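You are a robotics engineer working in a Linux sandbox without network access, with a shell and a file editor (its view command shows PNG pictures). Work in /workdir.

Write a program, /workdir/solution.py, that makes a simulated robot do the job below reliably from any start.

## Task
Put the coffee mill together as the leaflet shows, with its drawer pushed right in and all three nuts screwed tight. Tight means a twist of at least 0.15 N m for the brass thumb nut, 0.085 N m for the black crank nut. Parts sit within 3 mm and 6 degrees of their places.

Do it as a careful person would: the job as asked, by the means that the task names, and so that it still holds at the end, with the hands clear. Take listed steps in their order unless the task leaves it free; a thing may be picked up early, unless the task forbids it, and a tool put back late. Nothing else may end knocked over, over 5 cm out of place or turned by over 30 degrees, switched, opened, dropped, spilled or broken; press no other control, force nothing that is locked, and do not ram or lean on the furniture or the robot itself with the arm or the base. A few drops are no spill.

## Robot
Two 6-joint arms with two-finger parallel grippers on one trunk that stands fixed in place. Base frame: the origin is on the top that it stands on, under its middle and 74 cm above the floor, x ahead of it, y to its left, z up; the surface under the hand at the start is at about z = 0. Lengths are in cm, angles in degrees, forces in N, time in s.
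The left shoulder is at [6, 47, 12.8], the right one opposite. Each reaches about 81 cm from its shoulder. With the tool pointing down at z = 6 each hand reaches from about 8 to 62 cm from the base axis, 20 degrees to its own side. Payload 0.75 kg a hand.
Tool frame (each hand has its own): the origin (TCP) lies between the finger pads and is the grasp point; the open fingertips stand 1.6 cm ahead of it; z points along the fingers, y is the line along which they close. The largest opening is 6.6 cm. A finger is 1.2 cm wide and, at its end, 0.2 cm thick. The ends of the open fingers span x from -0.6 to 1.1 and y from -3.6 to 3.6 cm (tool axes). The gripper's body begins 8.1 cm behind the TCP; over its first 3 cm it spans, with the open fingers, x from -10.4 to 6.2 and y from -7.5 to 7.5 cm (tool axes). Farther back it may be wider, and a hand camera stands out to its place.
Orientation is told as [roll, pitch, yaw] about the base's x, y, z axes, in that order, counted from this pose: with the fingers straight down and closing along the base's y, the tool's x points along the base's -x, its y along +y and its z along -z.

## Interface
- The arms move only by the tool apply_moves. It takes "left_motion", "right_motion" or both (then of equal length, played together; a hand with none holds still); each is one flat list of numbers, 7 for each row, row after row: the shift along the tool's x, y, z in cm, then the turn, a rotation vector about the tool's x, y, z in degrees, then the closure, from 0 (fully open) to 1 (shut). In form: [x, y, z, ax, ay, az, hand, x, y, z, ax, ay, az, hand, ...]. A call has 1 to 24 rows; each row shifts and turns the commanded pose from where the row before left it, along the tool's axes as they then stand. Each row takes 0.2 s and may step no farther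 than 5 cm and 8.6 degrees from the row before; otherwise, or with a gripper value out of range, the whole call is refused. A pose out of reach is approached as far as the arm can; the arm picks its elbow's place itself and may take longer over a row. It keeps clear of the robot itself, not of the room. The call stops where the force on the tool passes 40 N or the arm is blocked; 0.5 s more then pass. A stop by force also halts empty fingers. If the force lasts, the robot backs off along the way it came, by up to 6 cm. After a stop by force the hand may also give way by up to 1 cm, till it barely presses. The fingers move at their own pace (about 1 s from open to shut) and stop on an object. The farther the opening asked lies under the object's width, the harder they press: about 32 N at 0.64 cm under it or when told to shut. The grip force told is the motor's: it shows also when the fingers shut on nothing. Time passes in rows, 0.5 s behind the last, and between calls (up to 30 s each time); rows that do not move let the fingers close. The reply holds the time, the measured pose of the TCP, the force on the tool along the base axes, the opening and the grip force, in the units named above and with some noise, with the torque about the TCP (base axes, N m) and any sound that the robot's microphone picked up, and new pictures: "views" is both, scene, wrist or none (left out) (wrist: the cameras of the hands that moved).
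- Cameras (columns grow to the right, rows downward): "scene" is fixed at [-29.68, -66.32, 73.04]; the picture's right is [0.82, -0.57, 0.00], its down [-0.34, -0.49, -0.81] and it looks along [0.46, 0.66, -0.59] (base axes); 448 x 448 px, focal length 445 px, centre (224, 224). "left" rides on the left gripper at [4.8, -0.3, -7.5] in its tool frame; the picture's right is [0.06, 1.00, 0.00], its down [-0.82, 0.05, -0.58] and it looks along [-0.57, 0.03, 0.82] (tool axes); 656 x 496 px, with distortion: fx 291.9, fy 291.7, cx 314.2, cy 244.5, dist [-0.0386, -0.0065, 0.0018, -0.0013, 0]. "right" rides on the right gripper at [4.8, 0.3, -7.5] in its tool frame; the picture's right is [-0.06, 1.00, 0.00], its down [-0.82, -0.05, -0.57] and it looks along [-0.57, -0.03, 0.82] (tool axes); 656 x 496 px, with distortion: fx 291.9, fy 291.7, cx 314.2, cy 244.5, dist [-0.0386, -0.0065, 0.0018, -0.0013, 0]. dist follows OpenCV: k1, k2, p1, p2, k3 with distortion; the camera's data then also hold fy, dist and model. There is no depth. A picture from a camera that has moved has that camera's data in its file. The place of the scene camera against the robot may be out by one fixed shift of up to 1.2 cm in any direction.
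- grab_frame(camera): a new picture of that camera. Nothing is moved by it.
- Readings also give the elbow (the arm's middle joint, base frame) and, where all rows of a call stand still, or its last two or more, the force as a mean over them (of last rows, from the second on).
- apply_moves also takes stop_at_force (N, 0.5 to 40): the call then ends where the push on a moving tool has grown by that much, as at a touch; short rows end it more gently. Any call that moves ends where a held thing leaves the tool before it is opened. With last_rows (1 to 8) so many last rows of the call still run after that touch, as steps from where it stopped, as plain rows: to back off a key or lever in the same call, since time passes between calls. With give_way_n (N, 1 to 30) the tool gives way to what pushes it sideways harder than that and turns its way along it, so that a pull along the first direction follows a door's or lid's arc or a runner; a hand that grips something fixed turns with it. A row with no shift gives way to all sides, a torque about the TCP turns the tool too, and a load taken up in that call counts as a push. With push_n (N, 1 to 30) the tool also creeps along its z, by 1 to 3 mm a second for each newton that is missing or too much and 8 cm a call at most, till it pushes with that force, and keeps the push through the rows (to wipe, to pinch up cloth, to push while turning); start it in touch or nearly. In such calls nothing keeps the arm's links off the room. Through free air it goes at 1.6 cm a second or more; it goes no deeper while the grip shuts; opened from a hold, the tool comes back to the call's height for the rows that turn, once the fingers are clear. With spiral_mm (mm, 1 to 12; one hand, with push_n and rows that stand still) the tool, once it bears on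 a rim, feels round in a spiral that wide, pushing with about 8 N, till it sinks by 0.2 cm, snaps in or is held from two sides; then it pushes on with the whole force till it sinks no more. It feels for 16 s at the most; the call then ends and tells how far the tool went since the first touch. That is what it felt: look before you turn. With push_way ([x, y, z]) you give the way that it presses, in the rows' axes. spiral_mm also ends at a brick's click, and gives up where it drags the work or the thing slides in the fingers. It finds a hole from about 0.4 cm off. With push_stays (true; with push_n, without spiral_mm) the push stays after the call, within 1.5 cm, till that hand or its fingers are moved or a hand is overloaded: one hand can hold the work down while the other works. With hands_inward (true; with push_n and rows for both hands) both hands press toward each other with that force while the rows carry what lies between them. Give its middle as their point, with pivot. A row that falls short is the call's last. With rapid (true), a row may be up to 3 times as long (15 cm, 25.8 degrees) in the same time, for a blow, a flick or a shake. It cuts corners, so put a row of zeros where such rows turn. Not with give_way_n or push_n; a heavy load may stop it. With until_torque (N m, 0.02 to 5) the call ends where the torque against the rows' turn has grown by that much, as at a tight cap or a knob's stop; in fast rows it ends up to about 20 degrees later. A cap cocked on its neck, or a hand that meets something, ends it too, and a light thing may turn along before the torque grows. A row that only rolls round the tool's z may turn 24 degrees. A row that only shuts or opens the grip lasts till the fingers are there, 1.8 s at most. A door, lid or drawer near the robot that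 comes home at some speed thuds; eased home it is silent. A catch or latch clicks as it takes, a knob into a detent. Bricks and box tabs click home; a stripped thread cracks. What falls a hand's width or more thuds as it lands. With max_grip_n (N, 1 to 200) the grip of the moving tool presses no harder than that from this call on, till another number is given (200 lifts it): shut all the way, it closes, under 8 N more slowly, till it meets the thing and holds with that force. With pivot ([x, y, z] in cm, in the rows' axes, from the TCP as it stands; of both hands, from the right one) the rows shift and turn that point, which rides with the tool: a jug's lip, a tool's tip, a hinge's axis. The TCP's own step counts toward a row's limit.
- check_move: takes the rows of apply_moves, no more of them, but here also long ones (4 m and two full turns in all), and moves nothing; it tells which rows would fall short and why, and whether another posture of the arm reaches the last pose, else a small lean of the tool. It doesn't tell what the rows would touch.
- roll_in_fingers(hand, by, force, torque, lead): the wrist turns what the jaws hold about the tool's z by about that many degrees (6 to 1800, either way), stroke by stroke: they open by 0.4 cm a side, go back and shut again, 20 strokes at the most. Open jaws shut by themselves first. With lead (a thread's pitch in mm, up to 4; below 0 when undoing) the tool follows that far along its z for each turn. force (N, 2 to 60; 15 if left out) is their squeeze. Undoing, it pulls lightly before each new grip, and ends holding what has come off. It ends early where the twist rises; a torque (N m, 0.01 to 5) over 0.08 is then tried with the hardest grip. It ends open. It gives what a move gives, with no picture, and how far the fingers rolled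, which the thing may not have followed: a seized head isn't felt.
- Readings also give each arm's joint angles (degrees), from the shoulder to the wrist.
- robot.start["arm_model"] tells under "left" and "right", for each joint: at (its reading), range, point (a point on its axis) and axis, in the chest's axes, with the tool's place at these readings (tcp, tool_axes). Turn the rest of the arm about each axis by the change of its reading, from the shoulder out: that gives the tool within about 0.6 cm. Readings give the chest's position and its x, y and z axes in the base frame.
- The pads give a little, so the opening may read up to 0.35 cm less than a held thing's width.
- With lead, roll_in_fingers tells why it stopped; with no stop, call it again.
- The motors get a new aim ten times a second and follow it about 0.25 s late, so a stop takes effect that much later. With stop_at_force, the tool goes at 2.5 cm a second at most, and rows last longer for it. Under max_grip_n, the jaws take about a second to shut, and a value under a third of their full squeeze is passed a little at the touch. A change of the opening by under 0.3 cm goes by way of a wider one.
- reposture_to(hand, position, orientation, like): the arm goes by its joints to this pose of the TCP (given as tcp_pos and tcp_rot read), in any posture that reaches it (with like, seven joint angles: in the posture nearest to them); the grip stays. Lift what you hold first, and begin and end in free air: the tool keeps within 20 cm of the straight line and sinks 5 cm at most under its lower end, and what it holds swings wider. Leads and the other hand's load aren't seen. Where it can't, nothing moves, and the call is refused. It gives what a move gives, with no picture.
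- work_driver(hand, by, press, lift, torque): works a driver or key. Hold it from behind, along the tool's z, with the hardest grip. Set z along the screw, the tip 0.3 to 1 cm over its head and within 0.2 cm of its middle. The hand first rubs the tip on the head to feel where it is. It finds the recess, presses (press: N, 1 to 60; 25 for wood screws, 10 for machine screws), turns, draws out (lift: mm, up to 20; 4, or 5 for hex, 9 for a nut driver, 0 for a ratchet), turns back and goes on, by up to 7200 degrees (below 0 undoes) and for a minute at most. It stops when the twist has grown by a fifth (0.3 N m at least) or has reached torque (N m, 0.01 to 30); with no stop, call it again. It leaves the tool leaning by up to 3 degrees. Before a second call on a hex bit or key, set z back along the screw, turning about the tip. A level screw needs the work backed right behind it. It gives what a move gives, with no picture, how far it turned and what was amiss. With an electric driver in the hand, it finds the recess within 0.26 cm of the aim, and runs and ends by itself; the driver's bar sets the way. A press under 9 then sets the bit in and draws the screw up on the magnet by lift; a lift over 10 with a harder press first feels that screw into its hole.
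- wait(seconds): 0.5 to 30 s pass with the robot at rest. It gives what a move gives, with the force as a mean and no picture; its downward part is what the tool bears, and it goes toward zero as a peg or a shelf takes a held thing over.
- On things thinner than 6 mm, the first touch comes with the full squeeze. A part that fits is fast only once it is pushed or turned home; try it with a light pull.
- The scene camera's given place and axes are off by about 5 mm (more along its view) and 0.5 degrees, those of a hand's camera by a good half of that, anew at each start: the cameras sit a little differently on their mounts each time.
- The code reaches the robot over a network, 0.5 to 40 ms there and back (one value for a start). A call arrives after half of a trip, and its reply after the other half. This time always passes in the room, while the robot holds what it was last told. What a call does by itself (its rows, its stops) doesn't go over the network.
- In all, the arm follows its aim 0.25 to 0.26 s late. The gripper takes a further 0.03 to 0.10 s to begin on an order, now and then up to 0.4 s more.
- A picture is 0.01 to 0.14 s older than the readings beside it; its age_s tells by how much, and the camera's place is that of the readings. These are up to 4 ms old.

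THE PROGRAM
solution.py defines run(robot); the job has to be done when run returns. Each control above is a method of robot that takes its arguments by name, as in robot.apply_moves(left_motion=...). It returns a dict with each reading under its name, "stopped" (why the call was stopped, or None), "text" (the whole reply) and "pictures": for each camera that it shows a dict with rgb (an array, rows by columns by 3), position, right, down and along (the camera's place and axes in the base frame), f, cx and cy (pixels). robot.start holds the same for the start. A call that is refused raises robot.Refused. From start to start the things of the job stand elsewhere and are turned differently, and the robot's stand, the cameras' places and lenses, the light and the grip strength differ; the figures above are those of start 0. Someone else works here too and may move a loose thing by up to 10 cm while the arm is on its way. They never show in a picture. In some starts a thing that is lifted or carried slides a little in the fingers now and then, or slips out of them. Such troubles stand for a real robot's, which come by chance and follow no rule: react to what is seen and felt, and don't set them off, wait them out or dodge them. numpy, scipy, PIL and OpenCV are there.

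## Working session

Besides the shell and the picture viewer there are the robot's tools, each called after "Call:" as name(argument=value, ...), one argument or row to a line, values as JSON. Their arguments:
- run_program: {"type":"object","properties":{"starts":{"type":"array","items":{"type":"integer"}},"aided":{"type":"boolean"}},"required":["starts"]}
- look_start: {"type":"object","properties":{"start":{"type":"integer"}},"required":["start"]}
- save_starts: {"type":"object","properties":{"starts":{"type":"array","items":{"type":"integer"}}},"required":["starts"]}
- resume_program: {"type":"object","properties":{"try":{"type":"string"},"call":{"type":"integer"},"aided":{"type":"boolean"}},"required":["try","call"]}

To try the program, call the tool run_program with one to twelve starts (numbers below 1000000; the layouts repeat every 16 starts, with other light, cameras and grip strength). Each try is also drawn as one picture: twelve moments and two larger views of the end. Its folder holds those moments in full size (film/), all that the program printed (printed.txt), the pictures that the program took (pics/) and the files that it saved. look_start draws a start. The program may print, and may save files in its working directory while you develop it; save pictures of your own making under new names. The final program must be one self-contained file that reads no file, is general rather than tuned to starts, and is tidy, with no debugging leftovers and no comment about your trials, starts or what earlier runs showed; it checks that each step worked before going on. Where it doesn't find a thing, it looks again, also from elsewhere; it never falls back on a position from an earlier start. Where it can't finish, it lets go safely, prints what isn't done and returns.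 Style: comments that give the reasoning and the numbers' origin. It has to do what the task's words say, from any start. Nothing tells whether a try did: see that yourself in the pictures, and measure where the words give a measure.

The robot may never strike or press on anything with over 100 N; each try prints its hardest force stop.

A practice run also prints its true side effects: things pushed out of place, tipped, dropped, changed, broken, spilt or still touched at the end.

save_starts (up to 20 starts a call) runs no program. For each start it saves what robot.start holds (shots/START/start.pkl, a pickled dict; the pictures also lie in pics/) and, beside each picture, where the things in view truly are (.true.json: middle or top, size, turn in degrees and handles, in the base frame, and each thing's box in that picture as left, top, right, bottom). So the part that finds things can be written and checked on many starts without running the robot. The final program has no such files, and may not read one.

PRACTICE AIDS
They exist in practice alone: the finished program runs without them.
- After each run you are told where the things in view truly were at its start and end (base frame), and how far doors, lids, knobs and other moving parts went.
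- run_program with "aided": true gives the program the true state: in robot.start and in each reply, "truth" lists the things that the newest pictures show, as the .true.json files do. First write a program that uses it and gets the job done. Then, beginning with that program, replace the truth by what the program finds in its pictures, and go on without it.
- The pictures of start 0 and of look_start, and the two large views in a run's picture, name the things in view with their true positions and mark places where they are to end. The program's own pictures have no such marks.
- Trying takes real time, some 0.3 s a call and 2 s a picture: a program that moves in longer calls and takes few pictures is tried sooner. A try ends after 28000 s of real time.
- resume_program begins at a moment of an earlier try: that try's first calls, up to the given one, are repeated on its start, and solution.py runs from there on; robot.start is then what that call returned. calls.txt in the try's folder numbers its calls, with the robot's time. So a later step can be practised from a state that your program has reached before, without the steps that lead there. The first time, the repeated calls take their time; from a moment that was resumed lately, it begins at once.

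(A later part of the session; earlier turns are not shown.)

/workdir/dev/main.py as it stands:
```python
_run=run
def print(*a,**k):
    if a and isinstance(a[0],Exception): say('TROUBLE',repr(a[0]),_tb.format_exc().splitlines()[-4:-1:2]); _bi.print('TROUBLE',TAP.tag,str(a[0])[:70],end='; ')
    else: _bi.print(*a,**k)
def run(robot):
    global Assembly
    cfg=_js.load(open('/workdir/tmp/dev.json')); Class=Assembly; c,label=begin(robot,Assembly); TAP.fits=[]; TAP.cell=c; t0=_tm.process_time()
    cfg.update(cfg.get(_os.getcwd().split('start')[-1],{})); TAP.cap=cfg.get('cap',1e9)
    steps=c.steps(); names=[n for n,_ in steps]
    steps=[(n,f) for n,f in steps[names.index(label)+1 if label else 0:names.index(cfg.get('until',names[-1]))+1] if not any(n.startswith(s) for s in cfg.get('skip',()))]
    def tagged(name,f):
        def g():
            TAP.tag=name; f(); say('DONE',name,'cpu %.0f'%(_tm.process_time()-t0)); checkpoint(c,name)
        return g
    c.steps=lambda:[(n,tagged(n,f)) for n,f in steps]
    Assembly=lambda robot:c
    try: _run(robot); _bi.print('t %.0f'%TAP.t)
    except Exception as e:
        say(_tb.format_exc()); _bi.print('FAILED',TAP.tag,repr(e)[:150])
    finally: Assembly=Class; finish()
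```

View /workdir/tmp/m.png

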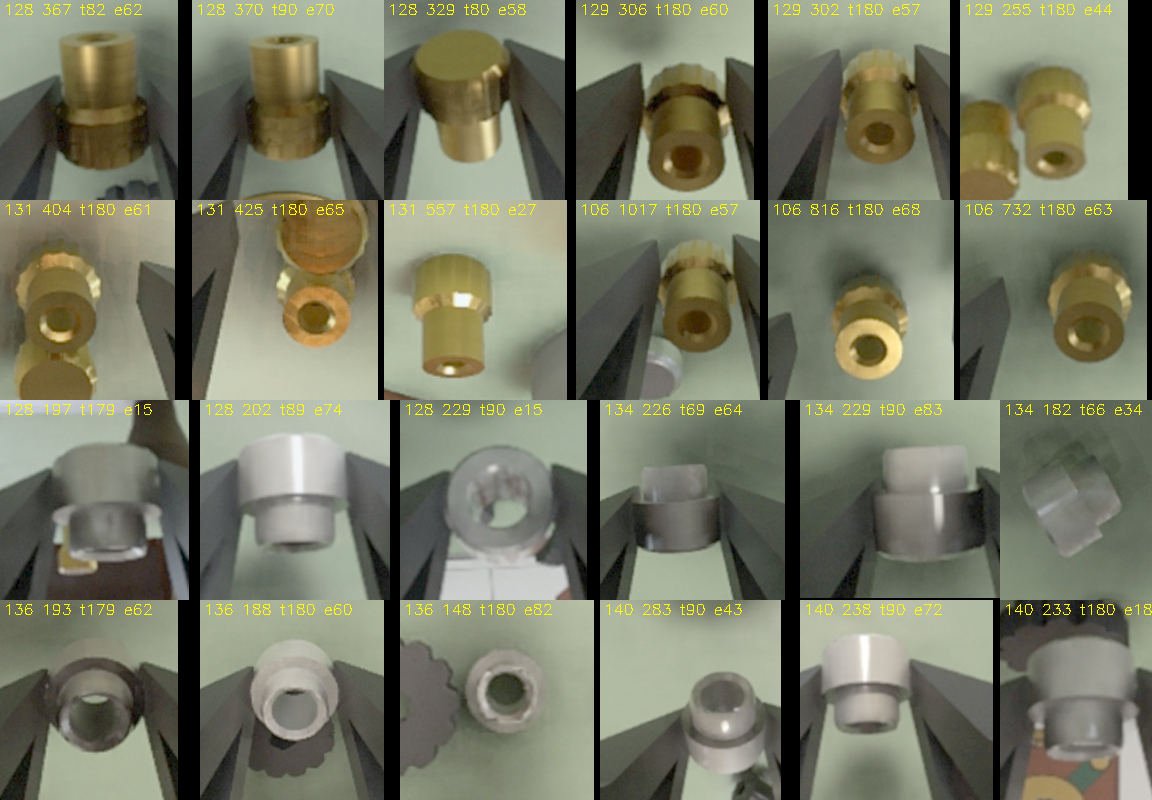

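```bash
cd /workdir && wc -l src/*.py tmp/final_v1.py && cat dev/final.sh dev/mk.sh && diff -r tmp/src_v1 src | head -700
```

```text
   218 src/a_geo.py
   155 src/b_vis.py
   393 src/c_arm.py
   123 src/d_parts.py
   244 src/e_find.py
   128 src/f_cell.py
   248 src/g_hand.py
   556 src/h_mill.py
  1983 tmp/final_v1.py
  4048 total
#!/bin/sh
cd /workdir; cat src/[a-z]_*.py | grep -vE '^\s*say\(|self\._nut = ' > solution.py; echo >> solution.py
python - <<'P'
s=open('/workdir/solution.py').read().rstrip()+'\n'; open('/workdir/solution.py','w').write(s)
assert 'say(' not in s and '_true' not in s and '._nut' not in s
import runpy; runpy.run_path('/workdir/solution.py'); print('final built',s.count('\n'),'lines; longest',max(map(len,s.splitlines())))
P
#!/bin/sh
# usage: mk.sh 'json config' [checkpoint] [experiment file]
cd /workdir; cat src/[a-z]_*.py dev/harness.py dev/main.py $3 > solution.py; echo "$1" > tmp/dev.json; [ -n "$2" ] && echo /workdir/runs/$2 > tmp/resume.txt; python -c "import runpy; runpy.run_path(\"solution.py\")" && echo built
diff -r tmp/src_v1/a_geo.py src/a_geo.py
152a153
>         self.lofts = lofts
diff -r tmp/src_v1/d_parts.py src/d_parts.py
70a71
>     tilts are those in which a slender part can come to rest after a fall: on its side, and on its head.
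73,75c74,82
<     def __init__(self, name, shape, colour=None, level=0.0, period=0, grip=None):
<         self.name, self.shape, self.colour, self.level, self.period = name, shape, colour, level, period
<         self.grip = grip
---
>     def __init__(self, name, shape, colour=None, level=0.0, period=0, grip=None, tilts=()):
>         self.name, self.colour = name, colour
>         self.rests = [(shape, level, period, grip, np.eye(4))]
>         for tilt in tilts:  # the pads' middle goes where it does on the upright part, but 1 cm or more from its foot
>             axes = frame(turn=(0, tilt, 0)) @ frame((0, 0, -max(grip.point[2] + 0.5, 1)))
>             axes = raised(axes, -apply(axes, shape.corners)[:, 2].min())
>             low_grip = Grip(grip.width, (0, 0, 0.2), (0, 180) if tilt < 180 else grip.yaws)
>             self.rests.append((Shape(*(apply(axes, loft) for loft in shape.lofts)), 1, 360 * (tilt < 180), low_grip, axes))
>         self.lie(0)
77c84
<         self.last_seen = np.array([15.0, 0.0])
---
>         self.last_seen, self.astray = np.array([15.0, 0.0]), False
79,80c86,102
<     def forget(self):
<         self.last_seen, self.pose = self.pose[:2, 3], None
---
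>     def lie(self, toppled):
>         """From now on, describes the thing as it rests when it has toppled by so many quarter turns."""
>         self.toppled = toppled
>         self.shape, self.level, self.period, self.grip, self.axes = self.rests[toppled]
> 
>     def righted(self, grasp):
>         """A toppled thing's pose in tool axes, restated for the next more upright rest, with the hand above it."""
>         back = inv(self.rests[self.toppled - 1][-1])
>         return min((grasp @ self.axes @ flat(0, 0, spin) @ back for spin in range(0, 360, 3)), key=lambda pose: pose[2, 2])
> 
>     def turns_with(self, hold):
>         """Whether a hold leaves the hand above a toppled thing, within 60 degrees, once that is righted."""
>         return self.righted(inv(hold))[2, 2] < -0.5
> 
>     def lose(self, near):
>         """The thing is not where it should be.  It is somewhere near a pose, and may have toppled."""
>         self.last_seen, self.pose, self.astray = near[:2, 3], None, True
diff -r tmp/src_v1/e_find.py src/e_find.py
215c215
<         fit.worth = fit.score * np.sqrt(min(colour / 0.55, 1))
---
>         fit.worth, fit.toppled = fit.score * np.sqrt(min(colour / 0.55, 1)), thing.toppled
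218,222c218,219
<     def find(self, thing):
<         """The best fit at the likeliest places, or None."""
<         def better(best, guess):
<             return max(filter(None, (best, self.judge(thing, guess))), key=lambda fit: fit.worth, default=None)
< 
---
>     def fits(self, thing):
>         """Fits of the thing at the likeliest places, till one is good."""
224,225c221,224
<         about = flat(*2 * thing.shape.cloud.mean(0)[:2], 180)  # a footprint hardly tells one end from the other
<         best = None
---
>         # A footprint hardly tells one end from the other, nor which way a small part on its side points.
>         middle, step = flat(*thing.shape.cloud.mean(0)[:2]), 30 if thing.toppled else 180
>         turns = [middle @ flat(0, 0, turn) @ inv(middle) for turn in range(0, thing.period or 1, step)]
>         fits = []
227c226
<             if match < 0.06 or (best and best.worth > 0.68):
---
>             if match < 0.06 or any(fit.worth > 0.68 for fit in fits):
229,234c228,242
<             best = better(best, place)
<             if thing.period == 360:
<                 best = better(best, place @ about)
<         if best and thing.period == 360:
<             best = better(best, best.pose @ about)
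<         return best if best and best.worth > 0.45 and best.count > 40 else None
---
>             fits += filter(None, [self.judge(thing, place @ turn) for turn in turns])
>         if fits:
>             best = max(fits, key=lambda fit: fit.worth)
>             fits += filter(None, [self.judge(thing, best.pose @ turn) for turn in turns[1:]])
>         return fits
> 
>     def find(self, thing, *rivals):
>         """The best fit, or None.  What has gone astray is tried in each of its rests, and left in the best."""
>         fits = list(rivals)
>         for toppled in range(len(thing.rests) if thing.astray else 1):
>             thing.lie(toppled)
>             fits += self.fits(thing)
>         best = max((fit for fit in fits if fit.worth > 0.45 and fit.count > 40), key=lambda fit: fit.worth, default=None)
>         thing.lie(best.toppled if best else 0)
>         return best
diff -r tmp/src_v1/f_cell.py src/f_cell.py
15c15
<         self.spindle = Thing("spindle", SPINDLE, "steel", 1, 60, Grip(1.04, (0, 0, 5.9)))
---
>         self.spindle = Thing("spindle", SPINDLE, "steel", 1, 60, Grip(1.04, (0, 0, 5.9)), [97])
20,22c20,23
<         self.crank_nut = Thing("crank nut", CRANK_NUT, "black", 1, 0, Grip(2.24, (0, 0, 0.25), ahead=0.1))
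<         self.bush = Thing("bush", BUSH, "white", 1.7, 0, Grip(2.2, (0, 0, 1.05)))
<         self.thumb_nuts = [Thing("thumb nut", THUMB_NUT, "brass", 2, 0, Grip(2.06, (0, 0, 1.1), ahead=0)) for _ in STUDS]
---
>         self.crank_nut = Thing("crank nut", CRANK_NUT, "black", 1, 0, Grip(2.24, (0, 0, 0.25), ahead=0.1), [90])
>         self.bush = Thing("bush", BUSH, "white", 1.7, 0, Grip(2.2, (0, 0, 1.05)), [90, 180])
>         self.thumb_nuts = [Thing("thumb nut", THUMB_NUT, "brass", 2, 0, Grip(2.06, (0, 0, 1.1), ahead=0), [90, 180])
>                            for _ in STUDS]
104c105
<         self.identify(search, [thing for thing in self.loose if thing is not self.spindle])
---
>         self.identify(search, self.loose)
108a110,120
>     def spindle_in_block(self, views):
>         """Polished steel shows poorly, so the spindle is sought where its block is.  Returns its fit, or None."""
>         if self.block.pose is None:
>             return None
>         block = [(BLOCK, self.block.pose)]
>         fits = [locate(SPINDLE, raised(self.block.pose, 0.7), [view], block, (5, 3, 2, 1, 0.8))
>                 for view in views if in_camera(view, block)]
>         self.spindle.lie(0)
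>         return max((fit for fit in fits if fit.score > 0.4 or not self.spindle.astray),
>                    key=lambda fit: fit.score, default=None)
> 
111c123
<             fit = search.find(thing)
---
>             fit = thing is self.spindle and self.spindle_in_block(search.views) or search.find(thing)
115,117d126
<             if fit and thing is self.block:
<                 self.spindle.pose = raised(thing.pose, 0.7)
<                 search.account_for(SPINDLE, self.spindle.pose)
diff -r tmp/src_v1/g_hand.py src/g_hand.py
3c3
< LEANS = (0, -12, 12, -24, 24, -35, 35, -6, 6)  # of the hand, in the order in which they are tried
---
> LEANS = (0, -12, 12, -24, 24, -35, 35, -6, 6, -45, 45)  # of the hand, in the order in which they are tried
4a5
> TURNING_LEANS = (45, -45)  # taken with the one and put down with the other, a part makes a quarter turn
48,49c49,50
<         view, before = arm.look(), thing.pose
<         sought = self.block if thing is self.spindle else thing  # polished steel shows less well than its block
---
>         view, before, toppled = arm.look(), thing.pose, thing.toppled
>         sought = self.block if thing is self.spindle and not toppled else thing
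54,55c55,61
<         if fit.score < 0.6:  # colours are unsure in the hand's shadow: at the known place, edges do
<             fit = search.find(sought) or (fit if fit.worth > 0.45 else None)
---
>         if fit.score >= 0.6:  # colours are unsure in the hand's shadow: at the known place, edges do
>             fit.worth = fit.score
>         if fit.score < 0.6 or sought.astray:
>             fit = search.find(sought, fit)
>         sought.pose = fit and fit.pose
>         if sought is not thing:
>             fit = self.spindle_in_block([view])
57c63
<             thing.forget()
---
>             thing.lose(before)
59,61c65
<         sought.pose = fit.pose
<         if thing is self.spindle:
<             thing.pose = locate(SPINDLE, raised(fit.pose, 0.7), [view], [(BLOCK, fit.pose)], (5, 3, 2, 1, 0.8)).pose
---
>         thing.pose = fit.pose
64a69,70
>         if thing.toppled != toppled or (thing.period > 60 and abs(wrap(gap(thing.pose, before)[5], thing.period)) > 20):
>             return np.inf  # it needs another hold
69c75
<         sought = self.block if thing is self.spindle else thing
---
>         sought = [self.block, thing] if thing is self.spindle and self.block.pose is None else [thing]
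80c86
<                 self.identify(Search(views, self.known(but=[thing, sought])), [sought])
---
>                 self.identify(Search(views, self.known(but=sought)), sought)
92c98
<         """Brings an open hand over the thing.  Returns (arm, hold), or None if no hold but the shunned ones suits."""
---
>         """Brings an open hand over the thing.  Returns (arm, hold), or None if only shunned tool poses would suit."""
94c100,101
<         grasps = (itertools.islice(self.grasps(thing, others, room, choose, leans, shifts), 30) for room in (ROOMY, TIGHT))
---
>         grasps = (itertools.islice(self.grasps(thing, others, room, choose, leans, shifts), 30)
>                   for room in (ROOMY, (ROOMY + TIGHT) / 2, TIGHT))
96c103
<             if any(norm(gap(hold, other)[3:]) < 20 for other in shunned):
---
>             if any(norm(gap(thing.pose @ hold, tool) / [1, 1, 1, 8, 8, 8]) < 1 for tool in shunned):
110a118,136
>     def pick(self, arm, thing, hold):
>         """Brings a hand that is over a thing down to it by sight, and lifts it.  False if that does not work."""
>         height = (arm.tool - thing.pose @ hold)[2, 3]
>         if self.spot(arm, thing) > 1:
>             return False
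>         goal = thing.aim(hold, arm.tool)
>         arm.slide(raised(goal, height))
>         arm.closure = max(0.0, 1 - (thing.grip.width + 1.8) / OPEN)
>         if arm.glide(goal, 1.1, 1.5) and self.spot(arm, thing) < 0.6 and arm.glide(thing.aim(hold, arm.tool), 0):
>             if self.seize(arm, thing, thing.pose):
>                 thing.pose = None
>                 arm.slide(raised(arm.tool, 2.5), pace=0.3)
>                 self.check_load(arm, arm.look())
>                 return True
>             arm.grip(max(arm.width, thing.grip.width) + 1.4)
>             thing.lose(thing.pose)
>         arm.slide(raised(arm.tool, height), pace=0.4)
>         return False
> 
112c138,141
<         """Picks a thing up so that a goal can be chosen for it.  Returns the arm that holds it."""
---
>         """Picks a thing up anyhow, or else upright and so that a goal can be chosen.  Returns the arm that holds it."""
>         def can_turn(arm, hold):
>             return (0,) if thing.turns_with(hold) else None
> 
114c143
<         for _ in range(6):
---
>         for _ in range(9):
117,118c146,149
<             reached = failed and self.reach_for(thing, choose, leans, failed) or self.reach_for(thing, choose, leans)
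<             if not reached and choose:  # it lies awkwardly: take it anyhow and stand it somewhere handier
---
>             turning = choose and thing.toppled
>             wanted = (can_turn, TURNING_LEANS) if turning else (choose, leans)
>             reached = failed and self.reach_for(thing, *wanted, failed) or self.reach_for(thing, *wanted)
>             if not reached and choose:  # it lies awkwardly: take it anyhow and put it somewhere handier
120c151
<                 reached = self.reach_for(thing, choose, leans)
---
>                 continue
122c153
<                 thing.forget()
---
>                 thing.lose(thing.pose)
125,126c156,158
<             height = (arm.tool - thing.pose @ hold)[2, 3]
<             if self.spot(arm, thing) > 1:
---
>             tool = thing.pose @ hold
>             if not self.pick(arm, thing, hold):
>                 failed.append(tool)
128,140c160,165
<             goal = thing.aim(hold, arm.tool)
<             arm.slide(raised(goal, height))
<             arm.closure = max(0.0, 1 - (thing.grip.width + 1.8) / OPEN)
<             if arm.glide(goal, 1.1, 1.5) and self.spot(arm, thing) < 0.6 and arm.glide(thing.aim(hold, arm.tool), 0):
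<                 if self.seize(arm, thing, thing.pose):
<                     thing.pose = None
<                     arm.slide(raised(arm.tool, 2.5), pace=0.3)
<                     self.check_load(arm, arm.look())
<                     return arm
<                 arm.grip(max(arm.width, thing.grip.width) + 1.4)
<                 thing.forget()
<             failed.append(hold)
<             arm.slide(raised(arm.tool, height), pace=0.4)
---
>             if turning:
>                 arm.grasp = thing.righted(arm.grasp)
>                 thing.lie(thing.toppled - 1)
>             if not turning or thing is self.spindle:  # it can't stand by itself, and goes in with a leaning hand too
>                 return arm
>             self.put_down(arm)
158c183
<         places = [[flat(x, y, yaw) @ middle for yaw in range(0, 360, 30)] for x, y, _ in spots[np.argsort(-merit)[:12]]]
---
>         places = [[flat(x, y, yaw) @ middle for yaw in range(0, 360, 30)] for x, y, _ in spots[np.argsort(-merit)[:30]]]
161a187,188
>         holds = [thing.hold(yaw, lean) for yaw in thing.grip.yaws for lean in TURNING_LEANS]
>         holds = [hold for hold in holds if thing.toppled and thing.turns_with(hold)]
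163c190,192
<             best = self.chooser(thing, places.pop(0), 3)(arm, inv(arm.grasp))
---
>             goals = [goal for goal in places.pop(0) if not holds  # what has toppled must lie so that it can be turned
>                      or any(self.ease(arm, goal @ hold, thing.grip.width + 1.6, cloud) is not None for hold in holds)]
>             best = self.chooser(thing, goals, 3)(arm, inv(arm.grasp))
217a247,248
> 
> 
diff -r tmp/src_v1/h_mill.py src/h_mill.py
135c135
<         best, cloud = choose(arm, inv(arm.grasp)), self.cloud()
---
>         best, cloud = not part.toppled and choose(arm, inv(arm.grasp)), self.cloud()
```

```bash
cd /workdir && cat src/a_geo.py src/b_vis.py
```

```text
"""Put the coffee mill together with two soft arms and their hand cameras.

The arms' readings are some degrees and millimetres off, and the parts fit to within a millimetre.
So every part is placed by sight: the outlines of the mill and of the held part are fitted in one and
the same picture, which gives the one's place against the other whatever the arm's errors are.

Units are cm, degrees and N.  A pose is a 4 x 4 matrix.
"""
import itertools
from collections import namedtuple

import cv2
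import numpy as np
from scipy.spatial import cKDTree


# ------------------------------------------------------------------------------------------ geometry

inv = np.linalg.inv
norm = np.linalg.norm


def unit(v):
    v = np.asarray(v, float)
    return v / (norm(v, axis=-1, keepdims=True) + 1e-12)


def rot(vector):
    return cv2.Rodrigues(np.radians(np.asarray(vector, float)))[0]


def rotvec(pose):
    sine = (pose[[2, 0, 1], [1, 2, 0]] - pose[[1, 2, 0], [2, 0, 1]]) / 2
    if norm(sine) < 1e-3 and pose[0, 0] + pose[1, 1] + pose[2, 2] > 2:  # OpenCV rounds tiny turns to none
        return np.degrees(sine)
    return np.degrees(cv2.Rodrigues(pose[:3, :3])[0].ravel())


def frame(point=(0, 0, 0), turn=(0, 0, 0)):
    """A pose from a point and a rotation matrix or rotation vector."""
    pose = np.eye(4)
    pose[:3, 3] = point
    pose[:3, :3] = turn if np.ndim(turn) == 2 else rot(turn)
    return pose


def twist(six):
    return frame(six[:3], six[3:6])


def flat(x, y, yaw=0.0, z=0.0):
    return frame((x, y, z), (0, 0, yaw))


def raised(pose, height):
    return frame((0, 0, height)) @ pose


def apply(pose, points):
    return np.asarray(points) @ pose[:3, :3].T + pose[:3, 3]


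def gap(goal, pose):
    """Shift and turn that lead from pose to goal, along the axes that both are given in."""
    return np.concatenate([goal[:3, 3] - pose[:3, 3], rotvec(goal[:3, :3] @ pose[:3, :3].T)])


def between(start, end, share):
    step = gap(end, start) * share
    return frame(start[:3, 3] + step[:3], rot(step[3:]) @ start[:3, :3])


def bearing(start, end):
    return np.degrees(np.arctan2(end[1] - start[1], end[0] - start[0]))


def yaw_of(pose):
    return np.degrees(np.arctan2(pose[1, 0] - pose[0, 1], pose[0, 0] + pose[1, 1]))


def tilt_of(pose):
    return np.degrees(np.arccos(np.clip(pose[2, 2], -1, 1)))


def wrap(angle, period=360):
    return (angle + period / 2) % period - period / 2


UP = np.array([0.0, 0, 1])
FINGERS_DOWN = np.diag([-1.0, 1, -1])


def hand_pose(point, yaw, lean=0.0):
    """The tool at a point, fingers down.  A lean below 0 points them away from the camera's side."""
    return frame(point, rot((0, 0, yaw)) @ rot((0, lean, 0)) @ FINGERS_DOWN)


# -------------------------------------------------------------------------------------------- shapes
# A solid is a loft: a stack of loops with equally many points, running up its outside.

def loop(radius, z, centre=(0, 0), n=36):
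    angle = np.arange(n) * 2 * np.pi / n
    return np.column_stack([centre[0] + radius * np.cos(angle), centre[1] + radius * np.sin(angle),
                            np.full(n, float(z))])


def hexagon(across, z, n=36):
    """With a flat facing the x axis."""
    return loop(across / 2 / np.cos(np.radians(wrap(np.arange(n) * 360 / n, 60))), z, n=n)


def notched(radius, depth, z):
    """With twelve notches, one of them on the x axis."""
    return loop(radius - depth * (np.arange(36) % 3 == 0), z)


def square(half, corner, z, n=36):
    angle = np.radians(np.arange(4)[:, None] * 90 + np.linspace(0, 90, n // 4)).ravel()
    signs = np.repeat([[1, 1], [-1, 1], [-1, -1], [1, -1]], n // 4, axis=0)
    rim = signs * (half - corner) + corner * np.column_stack([np.cos(angle), np.sin(angle)])
    return np.column_stack([rim, np.full(n, float(z))])


def rect(x0, x1, y0, y1, z):
    return np.array([[x1, y1, z], [x0, y1, z], [x0, y0, z], [x1, y0, z]], float)


def capped(*loops):
    return np.array([loops[0] * 0 + loops[0].mean(0), *loops, loops[-1] * 0 + loops[-1].mean(0)])


def ring(*loops):
    return np.array([*loops, loops[0]])


def turned(profile, centre=(0, 0), n=36):
    return [loop(radius, z, centre, n) for radius, z in profile]


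def box(x0, x1, y0, y1, z0, z1):
    return capped(rect(x0, x1, y0, y1, z0), rect(x0, x1, y0, y1, z1))


def along_x(loft):
    """Lays a loft's z along -x, so that its x points up."""
    return loft @ rot((0, -90, 0)).T


class Shape:
    """Solids as triangles, as samples along their edges (for outlines) and as a cloud (for clearance)."""

    def __init__(self, *lofts, pitch=0.1):
        self.lofts = lofts
        self.corners = corners = np.concatenate([loft.reshape(-1, 3) for loft in lofts])
        triangles, edges, first = [], [], 0
        for loft in lofts:
            rows, n = loft.shape[:2]
            here = first + np.arange(rows * n).reshape(rows, n)
            first += rows * n
            beside = np.roll(here, -1, 1)
            a, b, c, d = here[:-1], beside[:-1], beside[1:], here[1:]
            faces = unit(np.cross(corners[c] - corners[a], corners[d] - corners[b]))
            triangles += [np.stack(t, -1).reshape(-1, 3) for t in ((a, b, c), (a, c, d))]
            for ends, other in ((b, np.roll(faces, 1, 0)), (d, np.roll(faces, 1, 1))):
                edges.append((a.ravel(), ends.ravel(), other.reshape(-1, 3), faces.reshape(-1, 3)))
        triangles = np.concatenate(triangles)
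        a, b, c = np.moveaxis(corners[triangles], 1, 0)
        area = norm(np.cross(b - a, c - a), axis=1) / 2
        self.triangles = triangles[area > 1e-7]

        # A Kronecker sequence spreads the cloud evenly over the surface: about one point per 0.3 cm^2.
        k = np.arange(np.clip(int(area.sum() / 0.3), 200, 3500)) + 0.5
        face = np.searchsorted(np.cumsum(area), k / len(k) * area.sum())
        u, v = np.sqrt(k * 0.7549 % 1)[:, None], (k * 0.5698 % 1)[:, None]
        self.cloud = a[face] * (1 - u) + b[face] * u * (1 - v) + c[face] * u * v
        self.bounds = np.array([corners.min(0), corners.max(0)])

        start, end, side1, side2 = (np.concatenate(column) for column in zip(*edges))
        length, bend = norm(corners[start] - corners[end], axis=1), (side1 * side2).sum(1)
        count = np.where((length > 1e-5) & (bend < 0.9999), np.maximum(1, np.round(length / pitch)), 0).astype(int)
        edge = np.repeat(np.arange(len(count)), count)
        share = (np.arange(len(edge)) - np.repeat(np.cumsum(count) - count, count) + 0.5) / count[edge]
        self.points = corners[start[edge]] * (1 - share[:, None]) + corners[end[edge]] * share[:, None]
        self.tangents = unit(corners[end[edge]] - corners[start[edge]])
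        self.sides = side1[edge], side2[edge]
        self.outward = unit(side1[edge] + side2[edge])
        self.sharp = bend[edge] < np.cos(np.radians(28))  # gentler bends are the facets of a round

    def outline(self, pose, others=()):
        """The edge samples that a camera sees (pose: in its axes), and which of them end a face's view."""
        to_eye = inv(pose)[:3, 3] - self.points
        faces1, faces2 = ((side * to_eye).sum(1) > 0 for side in self.sides)
        index = np.flatnonzero((faces1 != faces2) | (self.sharp & faces1 & faces2))
        lifted = apply(pose, self.points[index] + 0.015 * self.outward[index])
        seen = lifted[:, 2] > 1
        for shape, where in (*others, (self, pose)):
            seen[seen] = ~shape.hides(where, lifted[seen])
        return index[seen], (faces1 != faces2)[index[seen]]

    def hides(self, pose, points):
        """Which of these points lie behind the shape; both are given in a camera's axes."""
        corners, hidden = apply(pose, self.corners), np.zeros(len(points), bool)
        # Only points within the shape's bounds in the picture need the test against each triangle.
        rays, span = (p[:, :2] / np.maximum(p[:, 2:], 1e-3) for p in (points, corners))
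        near = np.flatnonzero(((rays > span.min(0)) & (rays < span.max(0))).all(1) & (points[:, 2] > corners[:, 2].min()))
        if len(near):
            a, b, c = np.moveaxis(corners[self.triangles], 1, 0)
            normal = np.cross(b - a, c - a)
            depth = (normal * a).sum(1)
            front = depth < 0
            points = points[near].astype(np.float32)
            covered = points @ normal[front].T.astype(np.float32) < depth[front].astype(np.float32)
            for p, q in ((a, b), (b, c), (c, a)):
                covered &= points @ np.cross(p[front], q[front]).T.astype(np.float32) <= 0
            hidden[near] = covered.any(1)
        return hidden


# ------------------------------------------------------------------------------------------ pictures

class View:
    """A hand camera's picture.  pose is the camera's best known place; fingers is what they hide."""

    def __init__(self, picture):
        self.rgb = picture["rgb"]
        self.height, self.width = self.rgb.shape[:2]
        self.focal = float(picture["f"]), float(picture["fy"])
        self.centre = float(picture["cx"]), float(picture["cy"])
        self.lens = [float(k) for k in picture["dist"]]
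        left, _, right = np.linalg.svd(np.column_stack([picture[axis] for axis in ("right", "down", "along")]))
        self.told = self.pose = frame(picture["position"], left @ right)
        self.smooth = cv2.GaussianBlur(self.rgb.astype(np.float32), (0, 0), 0.7)
        self.fingers = ()

    def pixels(self, points):
        """Where points, given in the camera's axes, show."""
        depth = np.maximum(points[..., 2], 0.3)
        x, y = points[..., 0] / depth, points[..., 1] / depth
        r2 = np.minimum(x * x + y * y, 2.6)  # past the picture's corner the lens formula folds back
        k1, k2, p1, p2 = self.lens[:4]
        gain = 1 + k1 * r2 + k2 * r2 * r2
        bent = [x * gain + 2 * p1 * x * y + p2 * (r2 + 2 * x * x), y * gain + 2 * p2 * x * y + p1 * (r2 + 2 * y * y)]
        return np.stack([bent[k] * self.focal[k] + self.centre[k] for k in (0, 1)], -1)

    def within(self, pixels, margin=3):
        u, v = pixels[..., 0], pixels[..., 1]
        return (u > margin) & (u < self.width - 1 - margin) & (v > margin) & (v < self.height - 1 - margin)

    def sample(self, pixels, image=None):
        pixels = pixels.astype(np.float32)
        return cv2.remap(self.smooth if image is None else image, pixels[..., 0], pixels[..., 1], cv2.INTER_LINEAR,
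                         borderMode=cv2.BORDER_REPLICATE)

    def cover(self, shape, pose):
        """The pixels that a shape covers (pose: in the camera's axes)."""
        mask = np.zeros((self.height, self.width), np.uint8)
        points = apply(pose, shape.corners)
        ahead = (points[shape.triangles, 2] > 0.3).all(1)
        for triangle in np.round(self.pixels(points)[shape.triangles[ahead]]).astype(np.int32):
            cv2.fillConvexPoly(mask, triangle, 1)
        return mask


# How well a step from one colour (inside) to another (outside) suits an edge.  Logarithms make that
# independent of the light; the 12 keeps the grain of dark pixels from counting.

def any_step(inside, outside):
    return norm(np.log((inside + 12) / (outside + 12)), axis=-1)


def dark_inside(inside, outside):
    return np.log((outside + 12) / (inside + 12)).mean(-1)


def wood_inside(inside, outside):
    step = np.log((inside + 12) / (outside + 12))
    return 2 * np.maximum(step[..., 0] - step[..., 1], 0) + 0.3 * norm(step, axis=-1)


class Outline:
    """A shape's edges against those of a picture.  pose(x) is its place in the camera's axes."""

    def __init__(self, view, shape, pose, others=(), step=any_step, keep=None):
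        self.view, self.shape, self.pose, self.step, self.keep = view, shape, pose, step, keep
        self.others, self.drawn = (*view.fingers, *others), None

    def search(self, x, reach):
        """Notes the four strongest edges of the picture within reach pixels across each sample."""
        shape, view, pose = self.shape, self.view, self.pose(x)
        if self.drawn is None or norm(gap(pose, self.drawn) / [1, 1, 1, 10, 10, 10]) > 0.1:
            self.drawn, self.visible = pose, shape.outline(pose, self.others)
        index, rim = self.visible
        at, ahead, out = (view.pixels(apply(pose, shape.points[index] + 0.01 * way))
                          for way in (0, shape.tangents[index], shape.outward[index]))
        along = unit(ahead - at)
        across = along[:, ::-1] * [1, -1]
        across *= np.where(((out - at) * across).sum(1) < 0, -1, 1)[:, None]
        wanted = np.flatnonzero(view.within(at) & (self.keep(shape.points[index]) if self.keep else True))
        cells = np.round(at[wanted] / 2.5) @ [1, 4096]  # closer samples would only repeat the same pixels
        wanted = wanted[np.unique(cells, return_index=True)[1]]
        self.index, self.at, self.across, along, rim = (a[wanted] for a in (index, at, across, along, rim))
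        self.offsets = self.strengths = np.zeros((0, 4))
        if not len(wanted):
            return
        steps = np.arange(-reach - 3, reach + 3.1)
        lines = self.at[:, None] + steps[:, None] * self.across[:, None]
        colour = sum(view.sample(lines + side * along[:, None]) for side in (-1.5, 0, 1.5)) / 3
        slope = norm(colour[:, 2:] - colour[:, :-2], axis=-1)
        before, peak, after = slope[:, :-2], slope[:, 1:-1], slope[:, 2:]
        inside, outside = colour[:, :-4], colour[:, 4:]
        strength = np.where(rim[:, None], self.step(inside, outside), any_step(inside, outside))
        is_edge = (peak > before) & (peak >= after) & (peak > 4) & view.within(lines[:, 2:-2], 2)
        strength = np.maximum(strength - 0.06, 0) * is_edge  # wood grain and noise stay under 6 %
        offset = steps[2:-2] + is_edge * 0.5 * (before - after) / np.minimum(before - 2 * peak + after, -1e-6)
        best = np.argsort(-strength, axis=1)[:, :4]
        self.offsets = np.take_along_axis(offset, best, 1)
        self.strengths = np.take_along_axis(strength / (strength + 0.25), best, 1)

    def shift(self, x):
        """How far, in pixels across the edge, each sample has gone since the search."""
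        return ((self.view.pixels(apply(self.pose(x), self.shape.points[self.index])) - self.at) * self.across).sum(1)

    def hits(self, x, within=1.2):
        return ((np.abs(self.offsets - self.shift(x)[:, None]) < within) & (self.strengths > 0.1)).any(1)

    def match(self, x):
        """How much edge lies right on the outline, per sample; finer than a count of hits."""
        self.search(x, 3)
        return (self.strengths * np.exp(-2 * self.offsets ** 2)).max(1).sum() / (len(self.index) + 5)


class Fit:
    """Lays outlines on their pictures' edges, starting from x, with a prior of 0 and spread sigma.

    Each round pulls the samples toward the edges within its blur (pixels).  score is the share of
    the samples that end on an edge, count their number, and cov the covariance of x.
    """

    def __init__(self, outlines, x, sigma, blurs):
        x, prior = np.array(x, float), 1 / np.square(np.array(sigma, float))
        for blur in blurs:
            for outline in outlines:
                outline.search(x, int(2.5 * blur + 2))
            slopes = np.column_stack([np.concatenate([o.shift(x + nudge) for o in outlines]) / 1e-3
                                      for nudge in 1e-3 * np.eye(len(x))])
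            offsets = np.concatenate([o.offsets for o in outlines])
            strengths = np.concatenate([o.strengths for o in outlines])
            step = np.zeros(len(x))
            for width in blur * np.linspace(1, 0.65, 8):
                pull = strengths * np.exp(-0.5 * ((offsets - (slopes @ step)[:, None]) / width) ** 2)
                total = pull.sum(1)
                aim = (pull * offsets).sum(1) / (total + 1e-9)
                weight = total / (total + 0.25) / (4 * width ** 2)  # neighbours err alike: four count as one
                normal = (slopes * weight[:, None]).T @ slopes + np.diag(prior)
                step = np.linalg.solve(normal, slopes.T @ (weight * aim) - prior * x)
            x += step
        hits = np.concatenate([o.hits(x) for o in outlines])
        self.outlines, self.x, self.cov = outlines, x, inv(normal)
        self.count, self.score = len(hits), hits.sum() / (len(hits) + 5)


def best_fit(make_outlines, starts, sigma, blurs, enough=1.0):
    """The best of the fits from several starting points."""
    best = None
    for start in starts:
        fit = Fit(make_outlines(), start, sigma, blurs)
        if best is None or fit.score > best.score:
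            best = fit
        if best.score >= enough:
            break
    return best
```

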